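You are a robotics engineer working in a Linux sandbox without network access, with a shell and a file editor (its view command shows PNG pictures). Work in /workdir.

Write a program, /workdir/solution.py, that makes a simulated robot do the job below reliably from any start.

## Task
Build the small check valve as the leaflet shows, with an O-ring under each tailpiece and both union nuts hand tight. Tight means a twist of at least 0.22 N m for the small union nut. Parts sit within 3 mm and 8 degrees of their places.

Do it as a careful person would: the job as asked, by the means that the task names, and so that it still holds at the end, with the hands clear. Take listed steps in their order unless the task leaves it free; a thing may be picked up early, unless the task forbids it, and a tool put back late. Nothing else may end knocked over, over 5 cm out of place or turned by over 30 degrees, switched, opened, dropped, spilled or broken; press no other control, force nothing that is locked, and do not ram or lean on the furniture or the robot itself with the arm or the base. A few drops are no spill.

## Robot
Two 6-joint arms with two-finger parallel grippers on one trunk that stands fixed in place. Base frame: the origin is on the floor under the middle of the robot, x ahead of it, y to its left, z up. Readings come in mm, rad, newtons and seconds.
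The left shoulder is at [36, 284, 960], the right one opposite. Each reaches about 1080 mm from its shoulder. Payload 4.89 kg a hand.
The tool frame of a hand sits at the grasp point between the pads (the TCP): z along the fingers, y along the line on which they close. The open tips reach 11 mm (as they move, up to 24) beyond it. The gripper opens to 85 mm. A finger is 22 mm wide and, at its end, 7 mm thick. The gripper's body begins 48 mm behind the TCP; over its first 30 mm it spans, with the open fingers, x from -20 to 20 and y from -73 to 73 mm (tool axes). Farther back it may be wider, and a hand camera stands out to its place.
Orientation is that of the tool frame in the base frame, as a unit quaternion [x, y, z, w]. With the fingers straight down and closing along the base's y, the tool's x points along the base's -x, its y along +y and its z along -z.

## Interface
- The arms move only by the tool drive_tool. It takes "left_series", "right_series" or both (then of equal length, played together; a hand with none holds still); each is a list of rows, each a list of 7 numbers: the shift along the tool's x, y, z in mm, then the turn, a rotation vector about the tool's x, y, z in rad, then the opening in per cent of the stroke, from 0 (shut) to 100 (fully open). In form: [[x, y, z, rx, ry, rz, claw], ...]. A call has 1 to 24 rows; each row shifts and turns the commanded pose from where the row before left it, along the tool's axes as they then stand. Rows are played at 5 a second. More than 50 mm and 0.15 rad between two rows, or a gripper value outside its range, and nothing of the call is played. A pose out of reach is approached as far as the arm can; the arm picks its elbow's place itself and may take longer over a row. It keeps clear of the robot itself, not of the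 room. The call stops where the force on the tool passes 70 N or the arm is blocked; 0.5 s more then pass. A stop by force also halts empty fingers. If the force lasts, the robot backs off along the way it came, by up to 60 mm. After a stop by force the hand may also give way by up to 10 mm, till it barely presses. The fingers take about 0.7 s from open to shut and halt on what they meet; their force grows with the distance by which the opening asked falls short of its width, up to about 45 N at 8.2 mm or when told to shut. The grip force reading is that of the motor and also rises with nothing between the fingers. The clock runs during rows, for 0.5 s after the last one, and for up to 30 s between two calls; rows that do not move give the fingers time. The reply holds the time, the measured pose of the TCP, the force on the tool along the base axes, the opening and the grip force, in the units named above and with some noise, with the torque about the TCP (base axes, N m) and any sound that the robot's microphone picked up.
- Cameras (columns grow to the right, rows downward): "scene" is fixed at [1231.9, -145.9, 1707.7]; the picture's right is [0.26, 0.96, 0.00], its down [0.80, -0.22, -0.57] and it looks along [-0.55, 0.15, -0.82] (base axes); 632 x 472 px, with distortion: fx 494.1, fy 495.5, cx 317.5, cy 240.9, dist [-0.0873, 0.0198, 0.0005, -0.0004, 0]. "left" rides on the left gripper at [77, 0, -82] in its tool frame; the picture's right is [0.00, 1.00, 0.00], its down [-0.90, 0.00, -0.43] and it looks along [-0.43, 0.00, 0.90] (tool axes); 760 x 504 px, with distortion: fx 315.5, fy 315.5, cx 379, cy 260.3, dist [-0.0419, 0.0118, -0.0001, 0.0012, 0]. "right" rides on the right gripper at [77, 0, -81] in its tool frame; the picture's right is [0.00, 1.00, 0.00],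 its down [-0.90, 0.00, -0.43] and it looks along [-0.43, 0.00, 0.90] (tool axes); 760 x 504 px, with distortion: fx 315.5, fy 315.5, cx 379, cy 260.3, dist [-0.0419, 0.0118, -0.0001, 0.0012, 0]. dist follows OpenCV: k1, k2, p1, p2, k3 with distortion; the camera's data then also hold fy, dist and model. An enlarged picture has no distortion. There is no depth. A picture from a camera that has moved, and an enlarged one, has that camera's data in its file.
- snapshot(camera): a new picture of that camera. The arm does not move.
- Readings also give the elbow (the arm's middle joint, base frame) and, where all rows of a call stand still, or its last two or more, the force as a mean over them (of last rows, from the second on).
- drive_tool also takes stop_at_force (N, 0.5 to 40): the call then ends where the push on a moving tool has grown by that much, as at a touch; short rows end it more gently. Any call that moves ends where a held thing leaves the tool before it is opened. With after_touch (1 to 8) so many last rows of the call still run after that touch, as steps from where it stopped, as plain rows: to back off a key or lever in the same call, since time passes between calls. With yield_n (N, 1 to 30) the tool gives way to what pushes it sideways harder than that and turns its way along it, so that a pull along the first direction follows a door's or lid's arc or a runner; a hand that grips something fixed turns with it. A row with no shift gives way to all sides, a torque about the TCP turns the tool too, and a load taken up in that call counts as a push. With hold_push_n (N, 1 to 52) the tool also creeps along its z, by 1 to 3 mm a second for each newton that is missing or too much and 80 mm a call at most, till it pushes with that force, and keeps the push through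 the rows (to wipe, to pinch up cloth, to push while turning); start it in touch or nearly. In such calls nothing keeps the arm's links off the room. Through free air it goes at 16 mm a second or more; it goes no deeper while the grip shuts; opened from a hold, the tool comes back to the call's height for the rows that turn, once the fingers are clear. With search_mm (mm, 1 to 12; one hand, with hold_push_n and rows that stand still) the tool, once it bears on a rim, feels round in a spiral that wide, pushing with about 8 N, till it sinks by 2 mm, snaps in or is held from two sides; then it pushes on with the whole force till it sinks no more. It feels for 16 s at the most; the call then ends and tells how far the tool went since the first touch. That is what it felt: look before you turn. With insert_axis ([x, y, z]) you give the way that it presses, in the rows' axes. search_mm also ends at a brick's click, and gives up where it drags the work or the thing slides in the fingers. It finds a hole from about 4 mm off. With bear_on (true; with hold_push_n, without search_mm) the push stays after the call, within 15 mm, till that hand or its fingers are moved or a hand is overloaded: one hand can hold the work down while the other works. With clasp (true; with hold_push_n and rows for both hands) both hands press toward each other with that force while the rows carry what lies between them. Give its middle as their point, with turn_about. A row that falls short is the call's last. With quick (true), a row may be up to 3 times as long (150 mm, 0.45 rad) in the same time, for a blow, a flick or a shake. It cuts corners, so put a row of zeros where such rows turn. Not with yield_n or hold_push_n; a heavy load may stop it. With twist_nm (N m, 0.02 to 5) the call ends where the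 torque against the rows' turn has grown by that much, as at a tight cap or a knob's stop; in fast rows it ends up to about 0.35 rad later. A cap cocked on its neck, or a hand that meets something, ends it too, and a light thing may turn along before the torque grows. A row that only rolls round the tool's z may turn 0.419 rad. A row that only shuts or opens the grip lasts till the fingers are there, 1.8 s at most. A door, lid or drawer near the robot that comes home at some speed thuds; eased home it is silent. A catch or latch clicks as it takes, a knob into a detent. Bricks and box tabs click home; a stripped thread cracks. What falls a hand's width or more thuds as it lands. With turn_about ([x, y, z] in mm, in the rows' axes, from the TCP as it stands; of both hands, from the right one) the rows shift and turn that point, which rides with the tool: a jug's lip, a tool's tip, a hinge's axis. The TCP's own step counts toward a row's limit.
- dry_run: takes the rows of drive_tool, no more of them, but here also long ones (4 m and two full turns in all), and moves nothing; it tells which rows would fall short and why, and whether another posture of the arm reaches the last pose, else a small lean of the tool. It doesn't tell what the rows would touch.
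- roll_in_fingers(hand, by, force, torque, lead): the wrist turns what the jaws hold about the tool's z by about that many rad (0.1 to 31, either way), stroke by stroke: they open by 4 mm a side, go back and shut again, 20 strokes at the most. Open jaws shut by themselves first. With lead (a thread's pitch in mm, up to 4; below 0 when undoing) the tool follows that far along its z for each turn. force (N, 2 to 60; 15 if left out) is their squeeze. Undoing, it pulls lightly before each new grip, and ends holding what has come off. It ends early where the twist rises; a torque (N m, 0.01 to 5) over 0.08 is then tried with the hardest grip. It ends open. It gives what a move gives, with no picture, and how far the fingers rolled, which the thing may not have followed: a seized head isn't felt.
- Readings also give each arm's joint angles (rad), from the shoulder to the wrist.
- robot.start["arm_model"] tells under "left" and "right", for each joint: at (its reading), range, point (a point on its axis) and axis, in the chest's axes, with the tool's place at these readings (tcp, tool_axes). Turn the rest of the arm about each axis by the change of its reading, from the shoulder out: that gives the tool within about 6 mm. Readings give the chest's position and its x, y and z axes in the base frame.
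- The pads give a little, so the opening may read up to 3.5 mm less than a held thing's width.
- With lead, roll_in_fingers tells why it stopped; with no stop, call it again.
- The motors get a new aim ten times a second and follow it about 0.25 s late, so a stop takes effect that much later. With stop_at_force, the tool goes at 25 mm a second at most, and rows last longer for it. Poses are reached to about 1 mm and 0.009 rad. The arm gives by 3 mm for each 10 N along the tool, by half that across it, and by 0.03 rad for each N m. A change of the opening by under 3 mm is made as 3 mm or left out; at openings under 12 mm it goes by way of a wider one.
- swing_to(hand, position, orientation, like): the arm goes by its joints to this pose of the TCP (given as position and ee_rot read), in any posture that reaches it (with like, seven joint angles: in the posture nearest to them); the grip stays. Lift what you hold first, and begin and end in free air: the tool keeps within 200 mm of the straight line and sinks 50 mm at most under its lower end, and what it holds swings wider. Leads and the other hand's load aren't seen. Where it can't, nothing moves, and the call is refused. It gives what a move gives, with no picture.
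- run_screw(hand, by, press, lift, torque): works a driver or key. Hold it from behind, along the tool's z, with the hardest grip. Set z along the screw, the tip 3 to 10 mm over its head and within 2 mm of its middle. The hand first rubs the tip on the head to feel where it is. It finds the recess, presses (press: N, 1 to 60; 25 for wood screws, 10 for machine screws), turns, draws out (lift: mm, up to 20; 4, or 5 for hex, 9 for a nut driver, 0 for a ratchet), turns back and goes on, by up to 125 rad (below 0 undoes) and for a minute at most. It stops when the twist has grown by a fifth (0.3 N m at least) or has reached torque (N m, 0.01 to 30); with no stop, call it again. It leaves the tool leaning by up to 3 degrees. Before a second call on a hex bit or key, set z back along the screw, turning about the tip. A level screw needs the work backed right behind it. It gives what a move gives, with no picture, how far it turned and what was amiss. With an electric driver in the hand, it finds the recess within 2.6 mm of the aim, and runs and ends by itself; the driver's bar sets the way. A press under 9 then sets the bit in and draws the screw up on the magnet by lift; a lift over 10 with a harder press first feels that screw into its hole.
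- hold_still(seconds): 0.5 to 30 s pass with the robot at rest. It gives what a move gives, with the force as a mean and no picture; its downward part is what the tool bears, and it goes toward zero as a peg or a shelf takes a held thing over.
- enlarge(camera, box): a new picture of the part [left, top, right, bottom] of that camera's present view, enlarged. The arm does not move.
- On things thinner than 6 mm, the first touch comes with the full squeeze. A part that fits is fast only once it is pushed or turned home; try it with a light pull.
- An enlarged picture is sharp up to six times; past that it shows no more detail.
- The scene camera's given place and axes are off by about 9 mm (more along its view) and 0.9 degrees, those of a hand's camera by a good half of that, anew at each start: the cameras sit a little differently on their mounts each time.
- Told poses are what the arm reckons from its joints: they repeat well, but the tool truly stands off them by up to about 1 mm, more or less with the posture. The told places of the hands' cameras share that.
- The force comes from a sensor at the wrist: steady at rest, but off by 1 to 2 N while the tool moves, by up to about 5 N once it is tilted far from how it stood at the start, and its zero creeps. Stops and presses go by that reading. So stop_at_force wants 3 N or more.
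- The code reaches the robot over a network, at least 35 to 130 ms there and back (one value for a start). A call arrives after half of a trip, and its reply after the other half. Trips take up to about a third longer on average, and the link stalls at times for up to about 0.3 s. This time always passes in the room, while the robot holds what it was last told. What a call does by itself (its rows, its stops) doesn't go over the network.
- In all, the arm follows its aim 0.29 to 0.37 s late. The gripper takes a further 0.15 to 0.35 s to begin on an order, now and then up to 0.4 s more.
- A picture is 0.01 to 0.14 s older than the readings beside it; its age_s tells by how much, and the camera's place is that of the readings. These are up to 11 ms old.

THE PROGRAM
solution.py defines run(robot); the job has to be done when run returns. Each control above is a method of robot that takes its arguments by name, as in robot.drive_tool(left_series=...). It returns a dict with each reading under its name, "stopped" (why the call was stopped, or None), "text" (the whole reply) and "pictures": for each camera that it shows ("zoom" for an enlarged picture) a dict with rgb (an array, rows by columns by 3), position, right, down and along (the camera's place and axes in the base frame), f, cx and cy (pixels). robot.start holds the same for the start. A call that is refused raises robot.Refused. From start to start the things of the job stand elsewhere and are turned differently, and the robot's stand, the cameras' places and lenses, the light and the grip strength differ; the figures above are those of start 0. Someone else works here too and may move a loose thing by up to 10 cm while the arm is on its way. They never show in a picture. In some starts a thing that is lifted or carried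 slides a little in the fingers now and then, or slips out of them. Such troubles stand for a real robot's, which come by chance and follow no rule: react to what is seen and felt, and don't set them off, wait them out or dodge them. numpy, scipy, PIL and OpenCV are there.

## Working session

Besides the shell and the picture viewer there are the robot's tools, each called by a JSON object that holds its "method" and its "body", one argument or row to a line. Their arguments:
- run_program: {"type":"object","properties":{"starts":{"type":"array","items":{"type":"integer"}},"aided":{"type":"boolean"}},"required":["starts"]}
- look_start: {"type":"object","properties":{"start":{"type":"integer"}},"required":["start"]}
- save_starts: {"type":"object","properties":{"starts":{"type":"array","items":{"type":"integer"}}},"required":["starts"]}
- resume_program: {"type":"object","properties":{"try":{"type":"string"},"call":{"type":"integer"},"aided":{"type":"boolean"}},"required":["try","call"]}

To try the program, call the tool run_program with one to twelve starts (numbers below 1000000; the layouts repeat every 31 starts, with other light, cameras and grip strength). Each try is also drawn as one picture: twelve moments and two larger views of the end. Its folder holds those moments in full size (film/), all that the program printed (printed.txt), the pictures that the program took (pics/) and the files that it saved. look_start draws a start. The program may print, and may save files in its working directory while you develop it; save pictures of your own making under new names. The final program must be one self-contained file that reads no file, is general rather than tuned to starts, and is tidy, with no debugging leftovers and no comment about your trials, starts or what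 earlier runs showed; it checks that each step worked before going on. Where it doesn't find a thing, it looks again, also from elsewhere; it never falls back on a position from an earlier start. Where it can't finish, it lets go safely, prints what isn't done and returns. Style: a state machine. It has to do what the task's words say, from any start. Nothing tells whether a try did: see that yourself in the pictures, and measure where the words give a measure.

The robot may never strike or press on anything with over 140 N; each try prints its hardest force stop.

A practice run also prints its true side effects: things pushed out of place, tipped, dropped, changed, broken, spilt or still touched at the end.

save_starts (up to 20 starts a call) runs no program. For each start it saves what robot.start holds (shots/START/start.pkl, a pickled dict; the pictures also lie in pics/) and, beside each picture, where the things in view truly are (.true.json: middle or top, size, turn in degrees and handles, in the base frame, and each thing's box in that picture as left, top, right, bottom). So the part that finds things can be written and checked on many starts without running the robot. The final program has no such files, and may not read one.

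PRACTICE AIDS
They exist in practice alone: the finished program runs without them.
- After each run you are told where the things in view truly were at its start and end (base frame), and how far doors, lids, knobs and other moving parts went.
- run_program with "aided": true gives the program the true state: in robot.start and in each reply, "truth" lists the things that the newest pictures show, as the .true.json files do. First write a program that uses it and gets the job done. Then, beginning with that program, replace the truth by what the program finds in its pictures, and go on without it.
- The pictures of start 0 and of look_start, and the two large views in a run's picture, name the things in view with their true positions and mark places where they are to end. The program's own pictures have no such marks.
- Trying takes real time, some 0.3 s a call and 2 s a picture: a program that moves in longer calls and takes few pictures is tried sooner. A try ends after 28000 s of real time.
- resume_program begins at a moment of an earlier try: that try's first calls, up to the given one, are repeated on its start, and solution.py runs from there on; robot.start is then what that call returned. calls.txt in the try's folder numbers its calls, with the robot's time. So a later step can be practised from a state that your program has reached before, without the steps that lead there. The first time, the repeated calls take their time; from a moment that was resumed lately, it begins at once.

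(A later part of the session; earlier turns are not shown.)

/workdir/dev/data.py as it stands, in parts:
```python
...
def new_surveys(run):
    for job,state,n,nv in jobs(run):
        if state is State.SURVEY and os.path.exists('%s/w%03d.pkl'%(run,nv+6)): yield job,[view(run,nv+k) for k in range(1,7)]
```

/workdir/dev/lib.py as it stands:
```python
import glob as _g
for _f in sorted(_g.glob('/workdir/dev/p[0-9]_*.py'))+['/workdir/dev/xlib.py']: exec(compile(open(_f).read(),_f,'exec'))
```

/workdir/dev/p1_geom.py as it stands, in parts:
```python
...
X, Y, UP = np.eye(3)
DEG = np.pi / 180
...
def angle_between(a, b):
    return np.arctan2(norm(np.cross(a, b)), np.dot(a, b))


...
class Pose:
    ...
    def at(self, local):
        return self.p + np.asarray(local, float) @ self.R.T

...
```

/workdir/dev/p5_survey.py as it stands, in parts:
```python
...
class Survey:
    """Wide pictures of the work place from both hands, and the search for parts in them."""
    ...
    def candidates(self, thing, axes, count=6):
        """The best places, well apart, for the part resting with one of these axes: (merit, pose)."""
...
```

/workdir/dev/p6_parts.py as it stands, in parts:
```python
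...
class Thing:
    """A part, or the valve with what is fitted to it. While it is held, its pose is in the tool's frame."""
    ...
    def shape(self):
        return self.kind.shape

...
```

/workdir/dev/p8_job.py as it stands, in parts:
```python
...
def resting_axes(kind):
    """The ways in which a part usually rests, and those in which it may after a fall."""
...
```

```bash
cd /workdir; cat dev/xlib.py dev/mk.sh dev/data.py dev/ed.py dev/lg.sh; cat /tmp/s.py /tmp/f.py; ls runs | tail -20; df -h /workdir | tail -1
```

```text
# ======== development hooks (not part of the final program)
import pickle, time, os, sys, io
from PIL import Image
np.set_printoptions(precision=2, suppress=True, linewidth=170)
NAMES={'clear valve body':'body','grey ball cage':'cage','orange check ball':'ball','thick seat seal':'seat seal','white seat carrier':'carrier','thin o-ring':'O-ring','small tailpiece':'tailpiece','small union nut':'union nut'}
KINDS={k:v for k,v in globals().items() if isinstance(v,Kind)}
SHAPES={id(v.shape):k for k,v in KINDS.items()}
_G=globals()
class _P(pickle.Pickler):
    def persistent_id(s,o):
        if isinstance(o,Kind): return ('g',next(k for k,v in KINDS.items() if v is o))
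        if isinstance(o,Shape): return ('s',SHAPES[id(o)])
        if isinstance(o,State): return ('e',o.name)
        if isinstance(o,type) and _G.get(o.__name__) is o and o.__module__==Pose.__module__: return ('g',o.__name__)
        if isinstance(o,Count): return ('r',0)
        if isinstance(o,Missing): return ('m',(s.persistent_id(o.kind)[1],o.place.tolist()))
class _U(pickle.Unpickler):
    robot=None
    def persistent_load(s,p):
        if p[0]=='m':
            m=Missing.__new__(Missing); m.kind,m.place=_G[p[1][0]],vec(*p[1][1]); return m
        return {'g':lambda n:_G[n],'s':lambda n:_G[n].shape,'e':lambda n:State[n],'r':lambda n:s.robot}[p[0]](p[1])
def store(path,o):
    with open(path,'wb') as f: _P(f).dump(o)
def fetch(path,robot=None):
    u=_U(open(path,'rb')); u.robot=robot; return u.load()
def overlay(view,*pairs):
    im=(255*(view.rgb/255.)**.75).astype('uint8')
    for shape,pose in pairs:
        for u in view.outline(shape,pose,60)[1]: cv2.circle(im,tuple(int(x) for x in np.round(u*16)),20,(0,255,0),-1,cv2.LINE_AA,4)
    return im
def tile(ims,cols,w,path='/tmp/a.png'):
    h=int(w*ims[0].shape[0]/ims[0].shape[1]); out=np.zeros((h*((len(ims)+cols-1)//cols),w*cols,3),'uint8')
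    for i,m in enumerate(ims): out[i//cols*h:(i//cols+1)*h,i%cols*w:(i%cols+1)*w]=cv2.resize(m,(w,h),interpolation=cv2.INTER_AREA)
    Image.fromarray(out).save(path)
def view(run,n):
    d=fetch('%s/w%03d.pkl'%(run,n)); d['picture']['rgb']=np.array(Image.open(io.BytesIO(d['picture']['rgb'])))
    v=View(**d); v.n=n; return v
def tilt(p): return np.degrees(p.z[:2]).round(1) if p.z[2]>.8 else p.z.round(2)
class Count:
    def __init__(s,r,n=0): s.r=r; s.n=n; s.start=r.start; s.Refused=r.Refused; s.t=0; s.truth=[]; s.views=0
    def __getattr__(s,k):
        f=getattr(s.r,k)
        def g(**kw):
            s.n+=1; r=f(**kw); s.t=r.get('t',s.t); s.truth=r.get('truth',s.truth)
            if (r.get('stopped') and 'changed by as much' not in r['stopped']) or r.get('heard'): log('   !!',(r.get('stopped') or '')[:70],r.get('heard') or '')
            return r
        return g
ROBOT=[None]
def log(*a):
    with open('log.txt','a') as f: print(ROBOT[0].n,'%.0fs'%ROBOT[0].t,*a,file=f)
def true_of(shape,pose):
    name=KINDS[SHAPES[id(shape)]].name; c=pose.at(shape.middle)
    T=[(norm(vec(*t['centre'])-c),t) for t in ROBOT[0].truth if NAMES.get(t['name'])==name]
    if not T: return ''
    t=min(T,key=first)[1]; return 'true-est %s t%d'%((vec(*t['centre'])-c).round(1),t['tilt'])
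def hook():
    V=View.__init__
    def init(s,picture,tool,mount,width,white):
        V(s,picture,tool,mount,width,white); s.args=dict(picture=picture,tool=tool,mount=mount,width=width,white=white)
    View.__init__=init
    L=Arm.look
    def look(s,*a):
        v=L(s,*a); ROBOT[0].views+=1; v.n=ROBOT[0].views; b=io.BytesIO(); Image.fromarray(v.rgb).save(b,'PNG',compress_level=1)
        store('w%03d.pkl'%v.n,dict(v.args,picture=dict({k:x for k,x in v.args['picture'].items() if k in('f','fy','cx','cy','dist')},rgb=b.getvalue()))); return v
    Arm.look=look
    def record(name,views,args,out):
        with open('rec.pkl','ab') as f: _P(f).dump(dict(name=name,by=sys._getframe(2).f_code.co_name if '<' not in sys._getframe(2).f_code.co_name else sys._getframe(3).f_code.co_name,views=[v.n for v in views],args=args,out=out,truth=[t for t in ROBOT[0].truth if t['name'] in NAMES]))
    M,Lo,F,PG=measure,locate,find_circles,plan_grasp
    def measure_(shape,views,guess,radius):
        o=M(shape,views,guess,radius); record('measure',views,(shape,guess,radius),o)
        log('  measure',SHAPES[id(shape)],[v.n for v in views],'%.2f'%o[0],o[1].p.round(1),'d',(o[1].at(shape.middle)-guess.at(shape.middle)).round(1),tilt(o[1]),true_of(shape,o[1])); return o
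    def locate_(shape,v,pose,radius,*a,**k):
        o=Lo(shape,v,pose,radius,*a,**k); by=sys._getframe(1).f_code.co_name
        if by in('pick','sight'):
            record('locate',[v],(shape,pose,radius),o); h=v.tool.inverse()*o[1]
            log('  '+by,SHAPES[id(shape)],v.n,'%.2f'%o[0],'d(tool)',((o[1].at(shape.middle)-pose.at(shape.middle))@v.tool.R).round(1),np.degrees(h.z[:2]).round(1),'w',v.width,true_of(shape,o[1]))
        return o
    def circles_(views,circles,frame,span):
        o=F(views,circles,frame,span); record('circles',views,(circles,frame,span),o)
        log('  circles',circles[0][0],[v.n for v in views],'%.2f'%o[0],o[1].p.round(1),'d',(o[1].p-frame.p).round(1)[:2]); return o
    def plan_(bench,arm,thing):
        t=time.time(); o=PG(bench,arm,thing)
        if sys._getframe(1).f_code.co_name=='pick' and o[2]: log('  grasp',arm.side,'cost %.0f lean %.0f tilt %.0f'%(o[0],o[1]/DEG,angle_between(o[2].z,-UP)/DEG),'%.1fs'%(time.time()-t))
        return o
    _G.update(measure=measure_,locate=locate_,find_circles=circles_,plan_grasp=plan_)
    Fe=Arm.feel
    def feel(s,pose,*a):
        o=Fe(s,pose,*a); log('  feel',sys._getframe(1).f_code.co_name,o,'short',(s.pose.p-pose.p).round(1),'at',s.pose.p.round(1),'w',s.width); return o
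    Arm.feel=feel
    R=Arm.roll
    def roll(s,*a,**k):
        o=R(s,*a,**k)
        if sys._getframe(1).f_code.co_name=='turn_nut':
            j=sys._getframe(1).f_locals['self']; log('  twist',s.moment,j.holder.moment,'q6 %.2f'%s.q[5],s._read('force'),s.width,[(t['name'][-4:],t['yaw']) for t in ROBOT[0].truth if t['name'] in('clear valve body','small union nut') and t['centre'][2]>900])
        return o
    Arm.roll=roll
    I=Job.identify
    def identify(s,survey):
        o=I(s,survey)
        log('  survey',' | '.join('%s %s t%d'%(t.kind.name[-5:],t.middle.round().astype(int),t.tilt/DEG) for t in o)); return o
    Job.identify=identify
RESUME=None
def run(robot):
    hook(); ROBOT[0]=r=Count(robot); import builtins
    _G['print']=lambda *a,**k:(builtins.print(*a,**k),'file' in k or log('PRINT',*a))
    if RESUME and robot.start['t']>1:
        job,state,r.n,r.views=min((fetch(p,r) for p in RESUME),key=lambda j:abs(j[0].worker.readings['t']-robot.start['t'])); job.worker.readings.update(robot.start)
    else: job,state=Job(r),State.CALIBRATE
    while state is not State.DONE:
        store('job%04d.pkl'%r.n,(job,state,r.n,r.views)); log('==',state.name,job.todo[0].name if job.todo else '')
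        try: state=job.step(state)
        except Exception:
            import traceback; log(traceback.format_exc()); print(traceback.format_exc()[-600:]); return
        if state is State.RECOVER: log('SETBACK')
    log('end',len(job.todo))
#!/bin/bash
# mk.sh [resume.pkl ...]: development build; mk.sh final: the final program
cd /workdir; cat dev/p[0-9]_*.py > solution.py
if [ "$1" != final ]; then cat dev/xlib.py >> solution.py; [ -n "$1" ] && echo "RESUME=['/workdir/'+p for p in '$*'.split()]" >> solution.py; fi
python3 -c "exec(open('solution.py').read())"; python3 -m pyflakes solution.py 2>/dev/null | head
exec(open('/workdir/dev/show.py').read().split("if __name__")[0])
def old_survey(r):
    W=[np.percentile(np.array(Image.open(sorted(glob.glob(r+'/pics/*%s.png'%h))[0]).convert('RGB')).reshape(-1,3),85,axis=0) for h in('right','left')]; vs=[]
    for i,f in enumerate(sorted(glob.glob(r+'/v*survey.pkl'))):
        d=pickle.load(open(f,'rb')); tool=Pose(*d['tool']); vs.append(View(dict(rgb=d['rgb'],f=d['focal'][0],fy=d['focal'][1],cx=d['centre'][0],cy=d['centre'][1],dist=d['dist']),tool,tool.inverse()*Pose(*d['camera']),d['width'],W[i//3]))
    T=pickle.load(open(r+'/truth.pkl','rb')); b=Pose(*T['board']); b.p[2]=770
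    return vs,b,T['truth']
OLD=sorted(glob.glob('/workdir/runs/03[01]_start*'))
def jobs(run):
    for f in sorted(glob.glob(run+'/job*.pkl')): yield fetch(f)
def new_surveys(run):
    for job,state,n,nv in jobs(run):
        if state is State.SURVEY and os.path.exists('%s/w%03d.pkl'%(run,nv+6)): yield job,[view(run,nv+k) for k in range(1,7)]
def sub(path,old,new,count=1):
    path='/workdir/dev/'+path if not path.startswith('/') else path
    import glob; path=glob.glob(path+'*')[0] if not path.endswith('.py') else path
    s=open(path).read(); assert old in s,(path,old); open(path,'w').write(s.replace(old,new,count))
#!/bin/bash
# lg.sh RUN [from [to]]
awk -v a=${2:-0} -v b=${3:-99999} '$1+0>=a && $1+0<=b' /workdir/runs/${1/_/_start}/log.txt | sed 's/  */ /g; s/true-est/T/; s/\[ /[/g; s/ \]/]/g' | cut -c1-${W:-150}
exec(open('/workdir/dev/data.py').read())
for s in (94,69,68,65):
    run='/workdir/runs/040_start%d'%s; k=0
    for job,V in new_surveys(run):
        if len(job.valve.fitted)<7: continue
        k+=1
        if k>2 and s!=94 or (s==94 and k in(1,3)): continue
        sv=Survey(job.bench,[V[:3],V[3:]]); v=job.valve
        for st in (0,1):
            C=sv.candidates(v,resting_axes(v.kind)[st])[:3]
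            print(s,len(v.fitted),len(job.doubts),st,' | '.join('%.2f (%.2f) %s t%d'%(m,sv.bonus(v,sv.bench.board.inverse()*p),p.at(v.shape.middle).round(),angle_between(p.z,UP)/DEG) for m,p in C))
exec(open('/workdir/dev/data.py').read())
ims=[]
def search(shape,v,guess,rad=7):
    best=locate(shape,v,guess,rad); first_=best[0]
    if best[0]<0.7:
        for axis in leaning(10*DEG,6):
            g=guess.turned(turn_onto(guess.z,guess.R@axis),guess.at(shape.middle))
            s,p=locate(shape,v,g,rad+5,(-6,0,6))
            if s>best[0]+0.03: best=(s,p)
    return first_,best
for s in (94,62,67,69,77):
    run='/workdir/runs/040_start%d'%s; R=records(run); J=list(jobs(run))
    for (job,st,n,nv),nxt in zip(J,J[1:]+[(0,0,0,999)]):
        if st in (State.TIGHTEN,State.TURN_OVER,State.STAND) and job.valve.cap() or st is State.STAND and len(job.valve.fitted)>6:
            valve=job.valve; fig=valve.figure
            for r in R:
                if nv<r['views'][0]<=nxt[3] and r['name']!='circles':
                    g=r['args'][1]; g=g*valve.cap().pose.inverse() if r['args'][0] is not valve.shape else g
                    V=[view(run,k) for k in r['views']]; t0=time.time()
                    if len(V)==1: f,(sh,p)=search(fig,V[0],g)
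                    else: f=0; sh,p=measure(fig,V,g,12)
                    T=[t for t in r['truth'] if t['name']=='clear valve body']
                    print(s,st.name,r['by'],r['views'],'old %.2f first %.2f best %.2f'%(r['out'][0],f,sh),'tilt %.1f'%(angle_between(p.z,UP)/DEG),[((vec(*t['centre'])-p.at(valve.shape.middle)).round(1),t['tilt']) for t in T],'%.1fs'%(time.time()-t0))
                    if s==94: ims+=[overlay(v,(fig,p)) for v in V]
tile(ims[:20],5,340)
039_start74
039_start94
040_start62
040_start65
040_start67
040_start68
040_start69
040_start70
040_start71
040_start72
040_start73
040_start74
040_start77
040_start94
041_start62
041_start65
041_start68
041_start70
041_start73
041_start74
/dev/vda        252G   11G   71G  14% /
```

```bash
cd /workdir; cat dev/show.py; cat > /tmp/s2.py <<'E'
exec(open('/workdir/dev/data.py').read())
_hc=has_colour
def has_colour(image,colour):
    return _hc(image,'white')|_hc(image,'purple') if colour=='plastic' else _hc(image,colour)
for s in (94,69,68,65):
    run='/workdir/runs/040_start%d'%s; k=0
    for job,V in new_surveys(run):
        if len(job.valve.fitted)<7: continue
        k+=1
        if k>2 and s!=94 or (s==94 and k in(1,3)): continue
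        sv=Survey(job.bench,[V[:3],V[3:]]); v=job.valve
        fig=v.figure; fig.colour='plastic'
        th=Thing(replace(v.kind,shape=fig))
        for st in (0,1):
            t=time.time()
            C=sv.candidates(th,resting_axes(v.kind)[st])[:4]
            print(s,len(v.fitted),len(job.doubts),st,'%.0fs'%(time.time()-t),' | '.join('%.2f %s t%d'%(m,p.at(v.shape.middle).round(),angle_between(p.z,UP)/DEG) for m,p in C))
E
python3 /tmp/s2.py
```

```text
# show.py RUN cols width n n n ...: views with the fitted outlines
exec(open('/workdir/dev/lib.py').read())
import glob
def records(run):
    f=open(run+'/rec.pkl','rb'); out=[]
    while f.peek(1): out.append(_U(f).load())
    return out
if __name__=='__main__':
    ims=[]; cols,w=int(sys.argv[1]),int(sys.argv[2])
    for a in sys.argv[3:]:
        if '_' in a: run=glob.glob('/workdir/runs/'+a.replace('_','_start'))[0]; R=records(run); continue
        plain=a.endswith('p'); n=int(a.strip('p')); v=view(run,n)
        pairs=[(r['args'][0],r['out'][1]) for r in R if n in r['views'] and r['name']!='circles']
        im=overlay(v,*([] if plain else pairs[:1] if len(pairs)>2 else pairs)); cv2.putText(im,a,(8,30),0,1,(255,0,0),2); ims.append(im)
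    tile(ims,cols,w)
94 10 2 0 5s 0.73 [712. -47. 849.] t0 | 0.35 [621. 181. 785.] t90 | 0.34 [601. 171. 785.] t90 | 0.33 [ 787. -176.  785.] t90
94 10 2 1 7s 0.80 [712. -47. 849.] t180 | 0.37 [1029.  246.  785.] t90 | 0.36 [646. 165. 785.] t90 | 0.35 [600. 192. 785.] t90
94 10 2 0 4s 0.70 [711. -47. 849.] t0 | 0.40 [683. 133. 839.] t0 | 0.37 [640. 180. 785.] t90 | 0.35 [613. 186. 785.] t90
94 10 2 1 6s 0.71 [711. -47. 849.] t180 | 0.39 [683. 130. 838.] t180 | 0.39 [637. 173. 785.] t90 | 0.36 [563. 193. 785.] t90
69 7 1 0 5s 0.56 [650.  39. 850.] t0 | 0.50 [511. 272. 785.] t90 | 0.47 [582. 230. 839.] t0 | 0.43 [543. 284. 785.] t90
69 7 1 1 6s 0.41 [542. 262. 785.] t90 | 0.40 [483. 283. 785.] t90 | 0.38 [582. 240. 785.] t90 | 0.38 [527. 217. 785.] t90
69 7 2 0 5s 0.50 [646.  38. 850.] t0 | 0.41 [513. 282. 785.] t90 | 0.40 [667. -76. 785.] t90 | 0.39 [757. -76. 785.] t90
69 7 2 1 7s 0.37 [547. 259. 785.] t90 | 0.36 [666. -76. 785.] t90 | 0.36 [960. 341. 785.] t90 | 0.35 [849. 335. 785.] t90
68 8 0 0 5s 0.71 [691.  -9. 849.] t0 | 0.51 [562. 221. 785.] t90 | 0.40 [523. 238. 785.] t90 | 0.39 [595. 243. 785.] t90
68 8 0 1 6s 0.50 [691. -11. 823.] t180 | 0.40 [546. 226. 785.] t90 | 0.37 [402.  10. 785.] t90 | 0.37 [ 521. -129.  797.] t78
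68 7 0 0 5s 0.63 [690. -10. 849.] t0 | 0.38 [ 688. -125.  785.] t90 | 0.38 [ 781. -125.  785.] t90 | 0.37 [ 571. -125.  785.] t90
68 7 0 1 6s 0.54 [691.  -8. 823.] t180 | 0.38 [978. 291. 785.] t90 | 0.37 [904. 287. 785.] t90 | 0.37 [ 755. -125.  785.] t90
65 7 0 0 4s 0.76 [721. -90. 849.] t0 | 0.52 [ 931. -227.  839.] t0 | 0.49 [599. 126. 785.] t90 | 0.41 [ 990. -230.  785.] t90
65 7 0 1 5s 0.56 [720. -90. 823.] t180 | 0.50 [ 948. -227.  840.] t20 | 0.48 [ 915. -224.  840.] t20 | 0.43 [ 986. -228.  797.] t78
65 7 0 0 4s 0.61 [721. -90. 849.] t0 | 0.43 [ 844. -226.  785.] t90 | 0.38 [ 892. -226.  785.] t90 | 0.38 [ 985. -226.  785.] t90
65 7 0 1 6s 0.53 [723. -90. 823.] t180 | 0.38 [951. 189. 785.] t90 | 0.37 [650. 113. 785.] t90 | 0.36 [ 793. -225.  785.] t90
```

```bash
cd /workdir; grep -n "==\|PRINT\|!!" runs/040_start94/log.txt | tail -32 | cut -c1-140; grep -n "sight NUT" runs/040_start94/log.txt | tail -14 | sed 's/  */ /g' | cut -c1-170
```

```text
227:639 1087s    !! stopped in row 15 (left hand): the force on the tool changed by as muc snap
230:644 1094s == FETCH tailpiece
237:659 1117s == INSERT tailpiece
241:671 1132s == CHECK tailpiece
243:677 1140s == FETCH union nut
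253:701 1183s == FETCH union nut
260:716 1208s == INSERT union nut
264:733 1234s == CHECK union nut
266:739 1242s == SCREW union nut
272:791 1325s == TIGHTEN union nut
275:813 1363s    !! stopped in row 2 (left hand): the torque grew by the amount asked; the 
284:820 1372s PRINT nut tight at 0.39 N m
285:820 1372s == TURN_OVER 
291:841 1427s == STAND 
293:847 1436s PRINT stand: no body is at [731. -52. 851.]
295:847 1436s == RECOVER 
296:850 1444s == SURVEY 
298:874 1485s == STAND 
303:886 1511s PRINT stand: the fingers met something on their way to the body
305:886 1511s == RECOVER 
306:890 1520s == SURVEY 
308:911 1552s PRINT survey: the valve's body is not in sight
310:911 1552s == RECOVER 
311:915 1564s == SURVEY 
313:936 1597s == STAND 
318:948 1624s PRINT stand: the fingers met something on their way to the body
320:948 1624s == RECOVER 
321:952 1634s == SURVEY 
323:975 1674s == STAND 
329:996 1720s == STAND 
331:1003 1731s PRINT stand: no body is at [741. -40. 807.]
332:1003 1731s == FINISH 
250:694 1169s sight NUT 157 0.95 d(tool) [-0.7 0.3 1. ] [-33.2 -0.1] w 51.8 true-est [-2.2 1.8 -0.4] t16
251:697 1176s sight NUT 158 0.93 d(tool) [6.7 0.2 2.4] [-32.2 -0.3] w 51.5 true-est [-1.6 0.1 0.5] t1
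259:716 1208s sight NUT 162 0.87 d(tool) [ 0.1 0.2 -0.2] [0.3 0.3] w 51.5 true-est [-0.7 1. 0.5] t0
262:724 1219s sight NUT 165 0.81 d(tool) [-0.1 -0. 0.1] [0.2 0.3] w 51.5 true-est [-1.4 1.2 0.3] t0
267:746 1258s sight NUT 168 0.61 d(tool) [-0.7 0.4 -0.9] [0.3 0.7] w 64.3 true-est [-0.6 0.1 -0.5] t0
268:755 1272s sight NUT 169 0.59 d(tool) [ 0.3 -0.2 -0.2] [ 0.4 -0.3] w 64.6 true-est [ 0.1 0.2 -1.1] t0
269:768 1291s sight NUT 170 0.65 d(tool) [ 0.4 -0.3 0.3] [0.2 0.5] w 64.3 true-est [-0.5 0.3 -1.1] t0
270:777 1306s sight NUT 171 0.60 d(tool) [-0.3 -0.2 0.2] [-0. 0.3] w 64.6 true-est [-0.4 -0. -0.2] t0
271:790 1324s sight NUT 172 0.60 d(tool) [ 1.1 -0.3 -0.3] [0. 0.4] w 64.6 true-est [-0.4 0.5 -0.9] t0
273:799 1346s sight NUT 173 0.60 d(tool) [ 0.1 -0.5 0.1] [-0.1 -0.1] w 51.8 true-est [ 0.2 0.3 -0.2] t0
274:810 1359s sight NUT 174 0.53 d(tool) [ 0.3 0.3 -0.5] [-1.3 0.7] w 64.3 true-est [-0.4 0.8 -1.4] t0
286:826 1389s sight NUT 175 0.67 d(tool) [-4.4 0.3 -6.3] [ 0.7 -0. ] w 70.4 true-est [ 1.6 5.2 -9.3] t10
288:835 1414s sight NUT 176 0.36 d(tool) [-3.1 4.2 -0.7] [-0.9 -2.6] w 51.8 true-est [ 1.7 11. -9. ] t10
289:837 1420s sight NUT 177 0.46 d(tool) [-6. 1.7 -1.6] [ 2.5 -1.6] w 51.8 true-est [-11.1 4.1 -11.2] t1
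```

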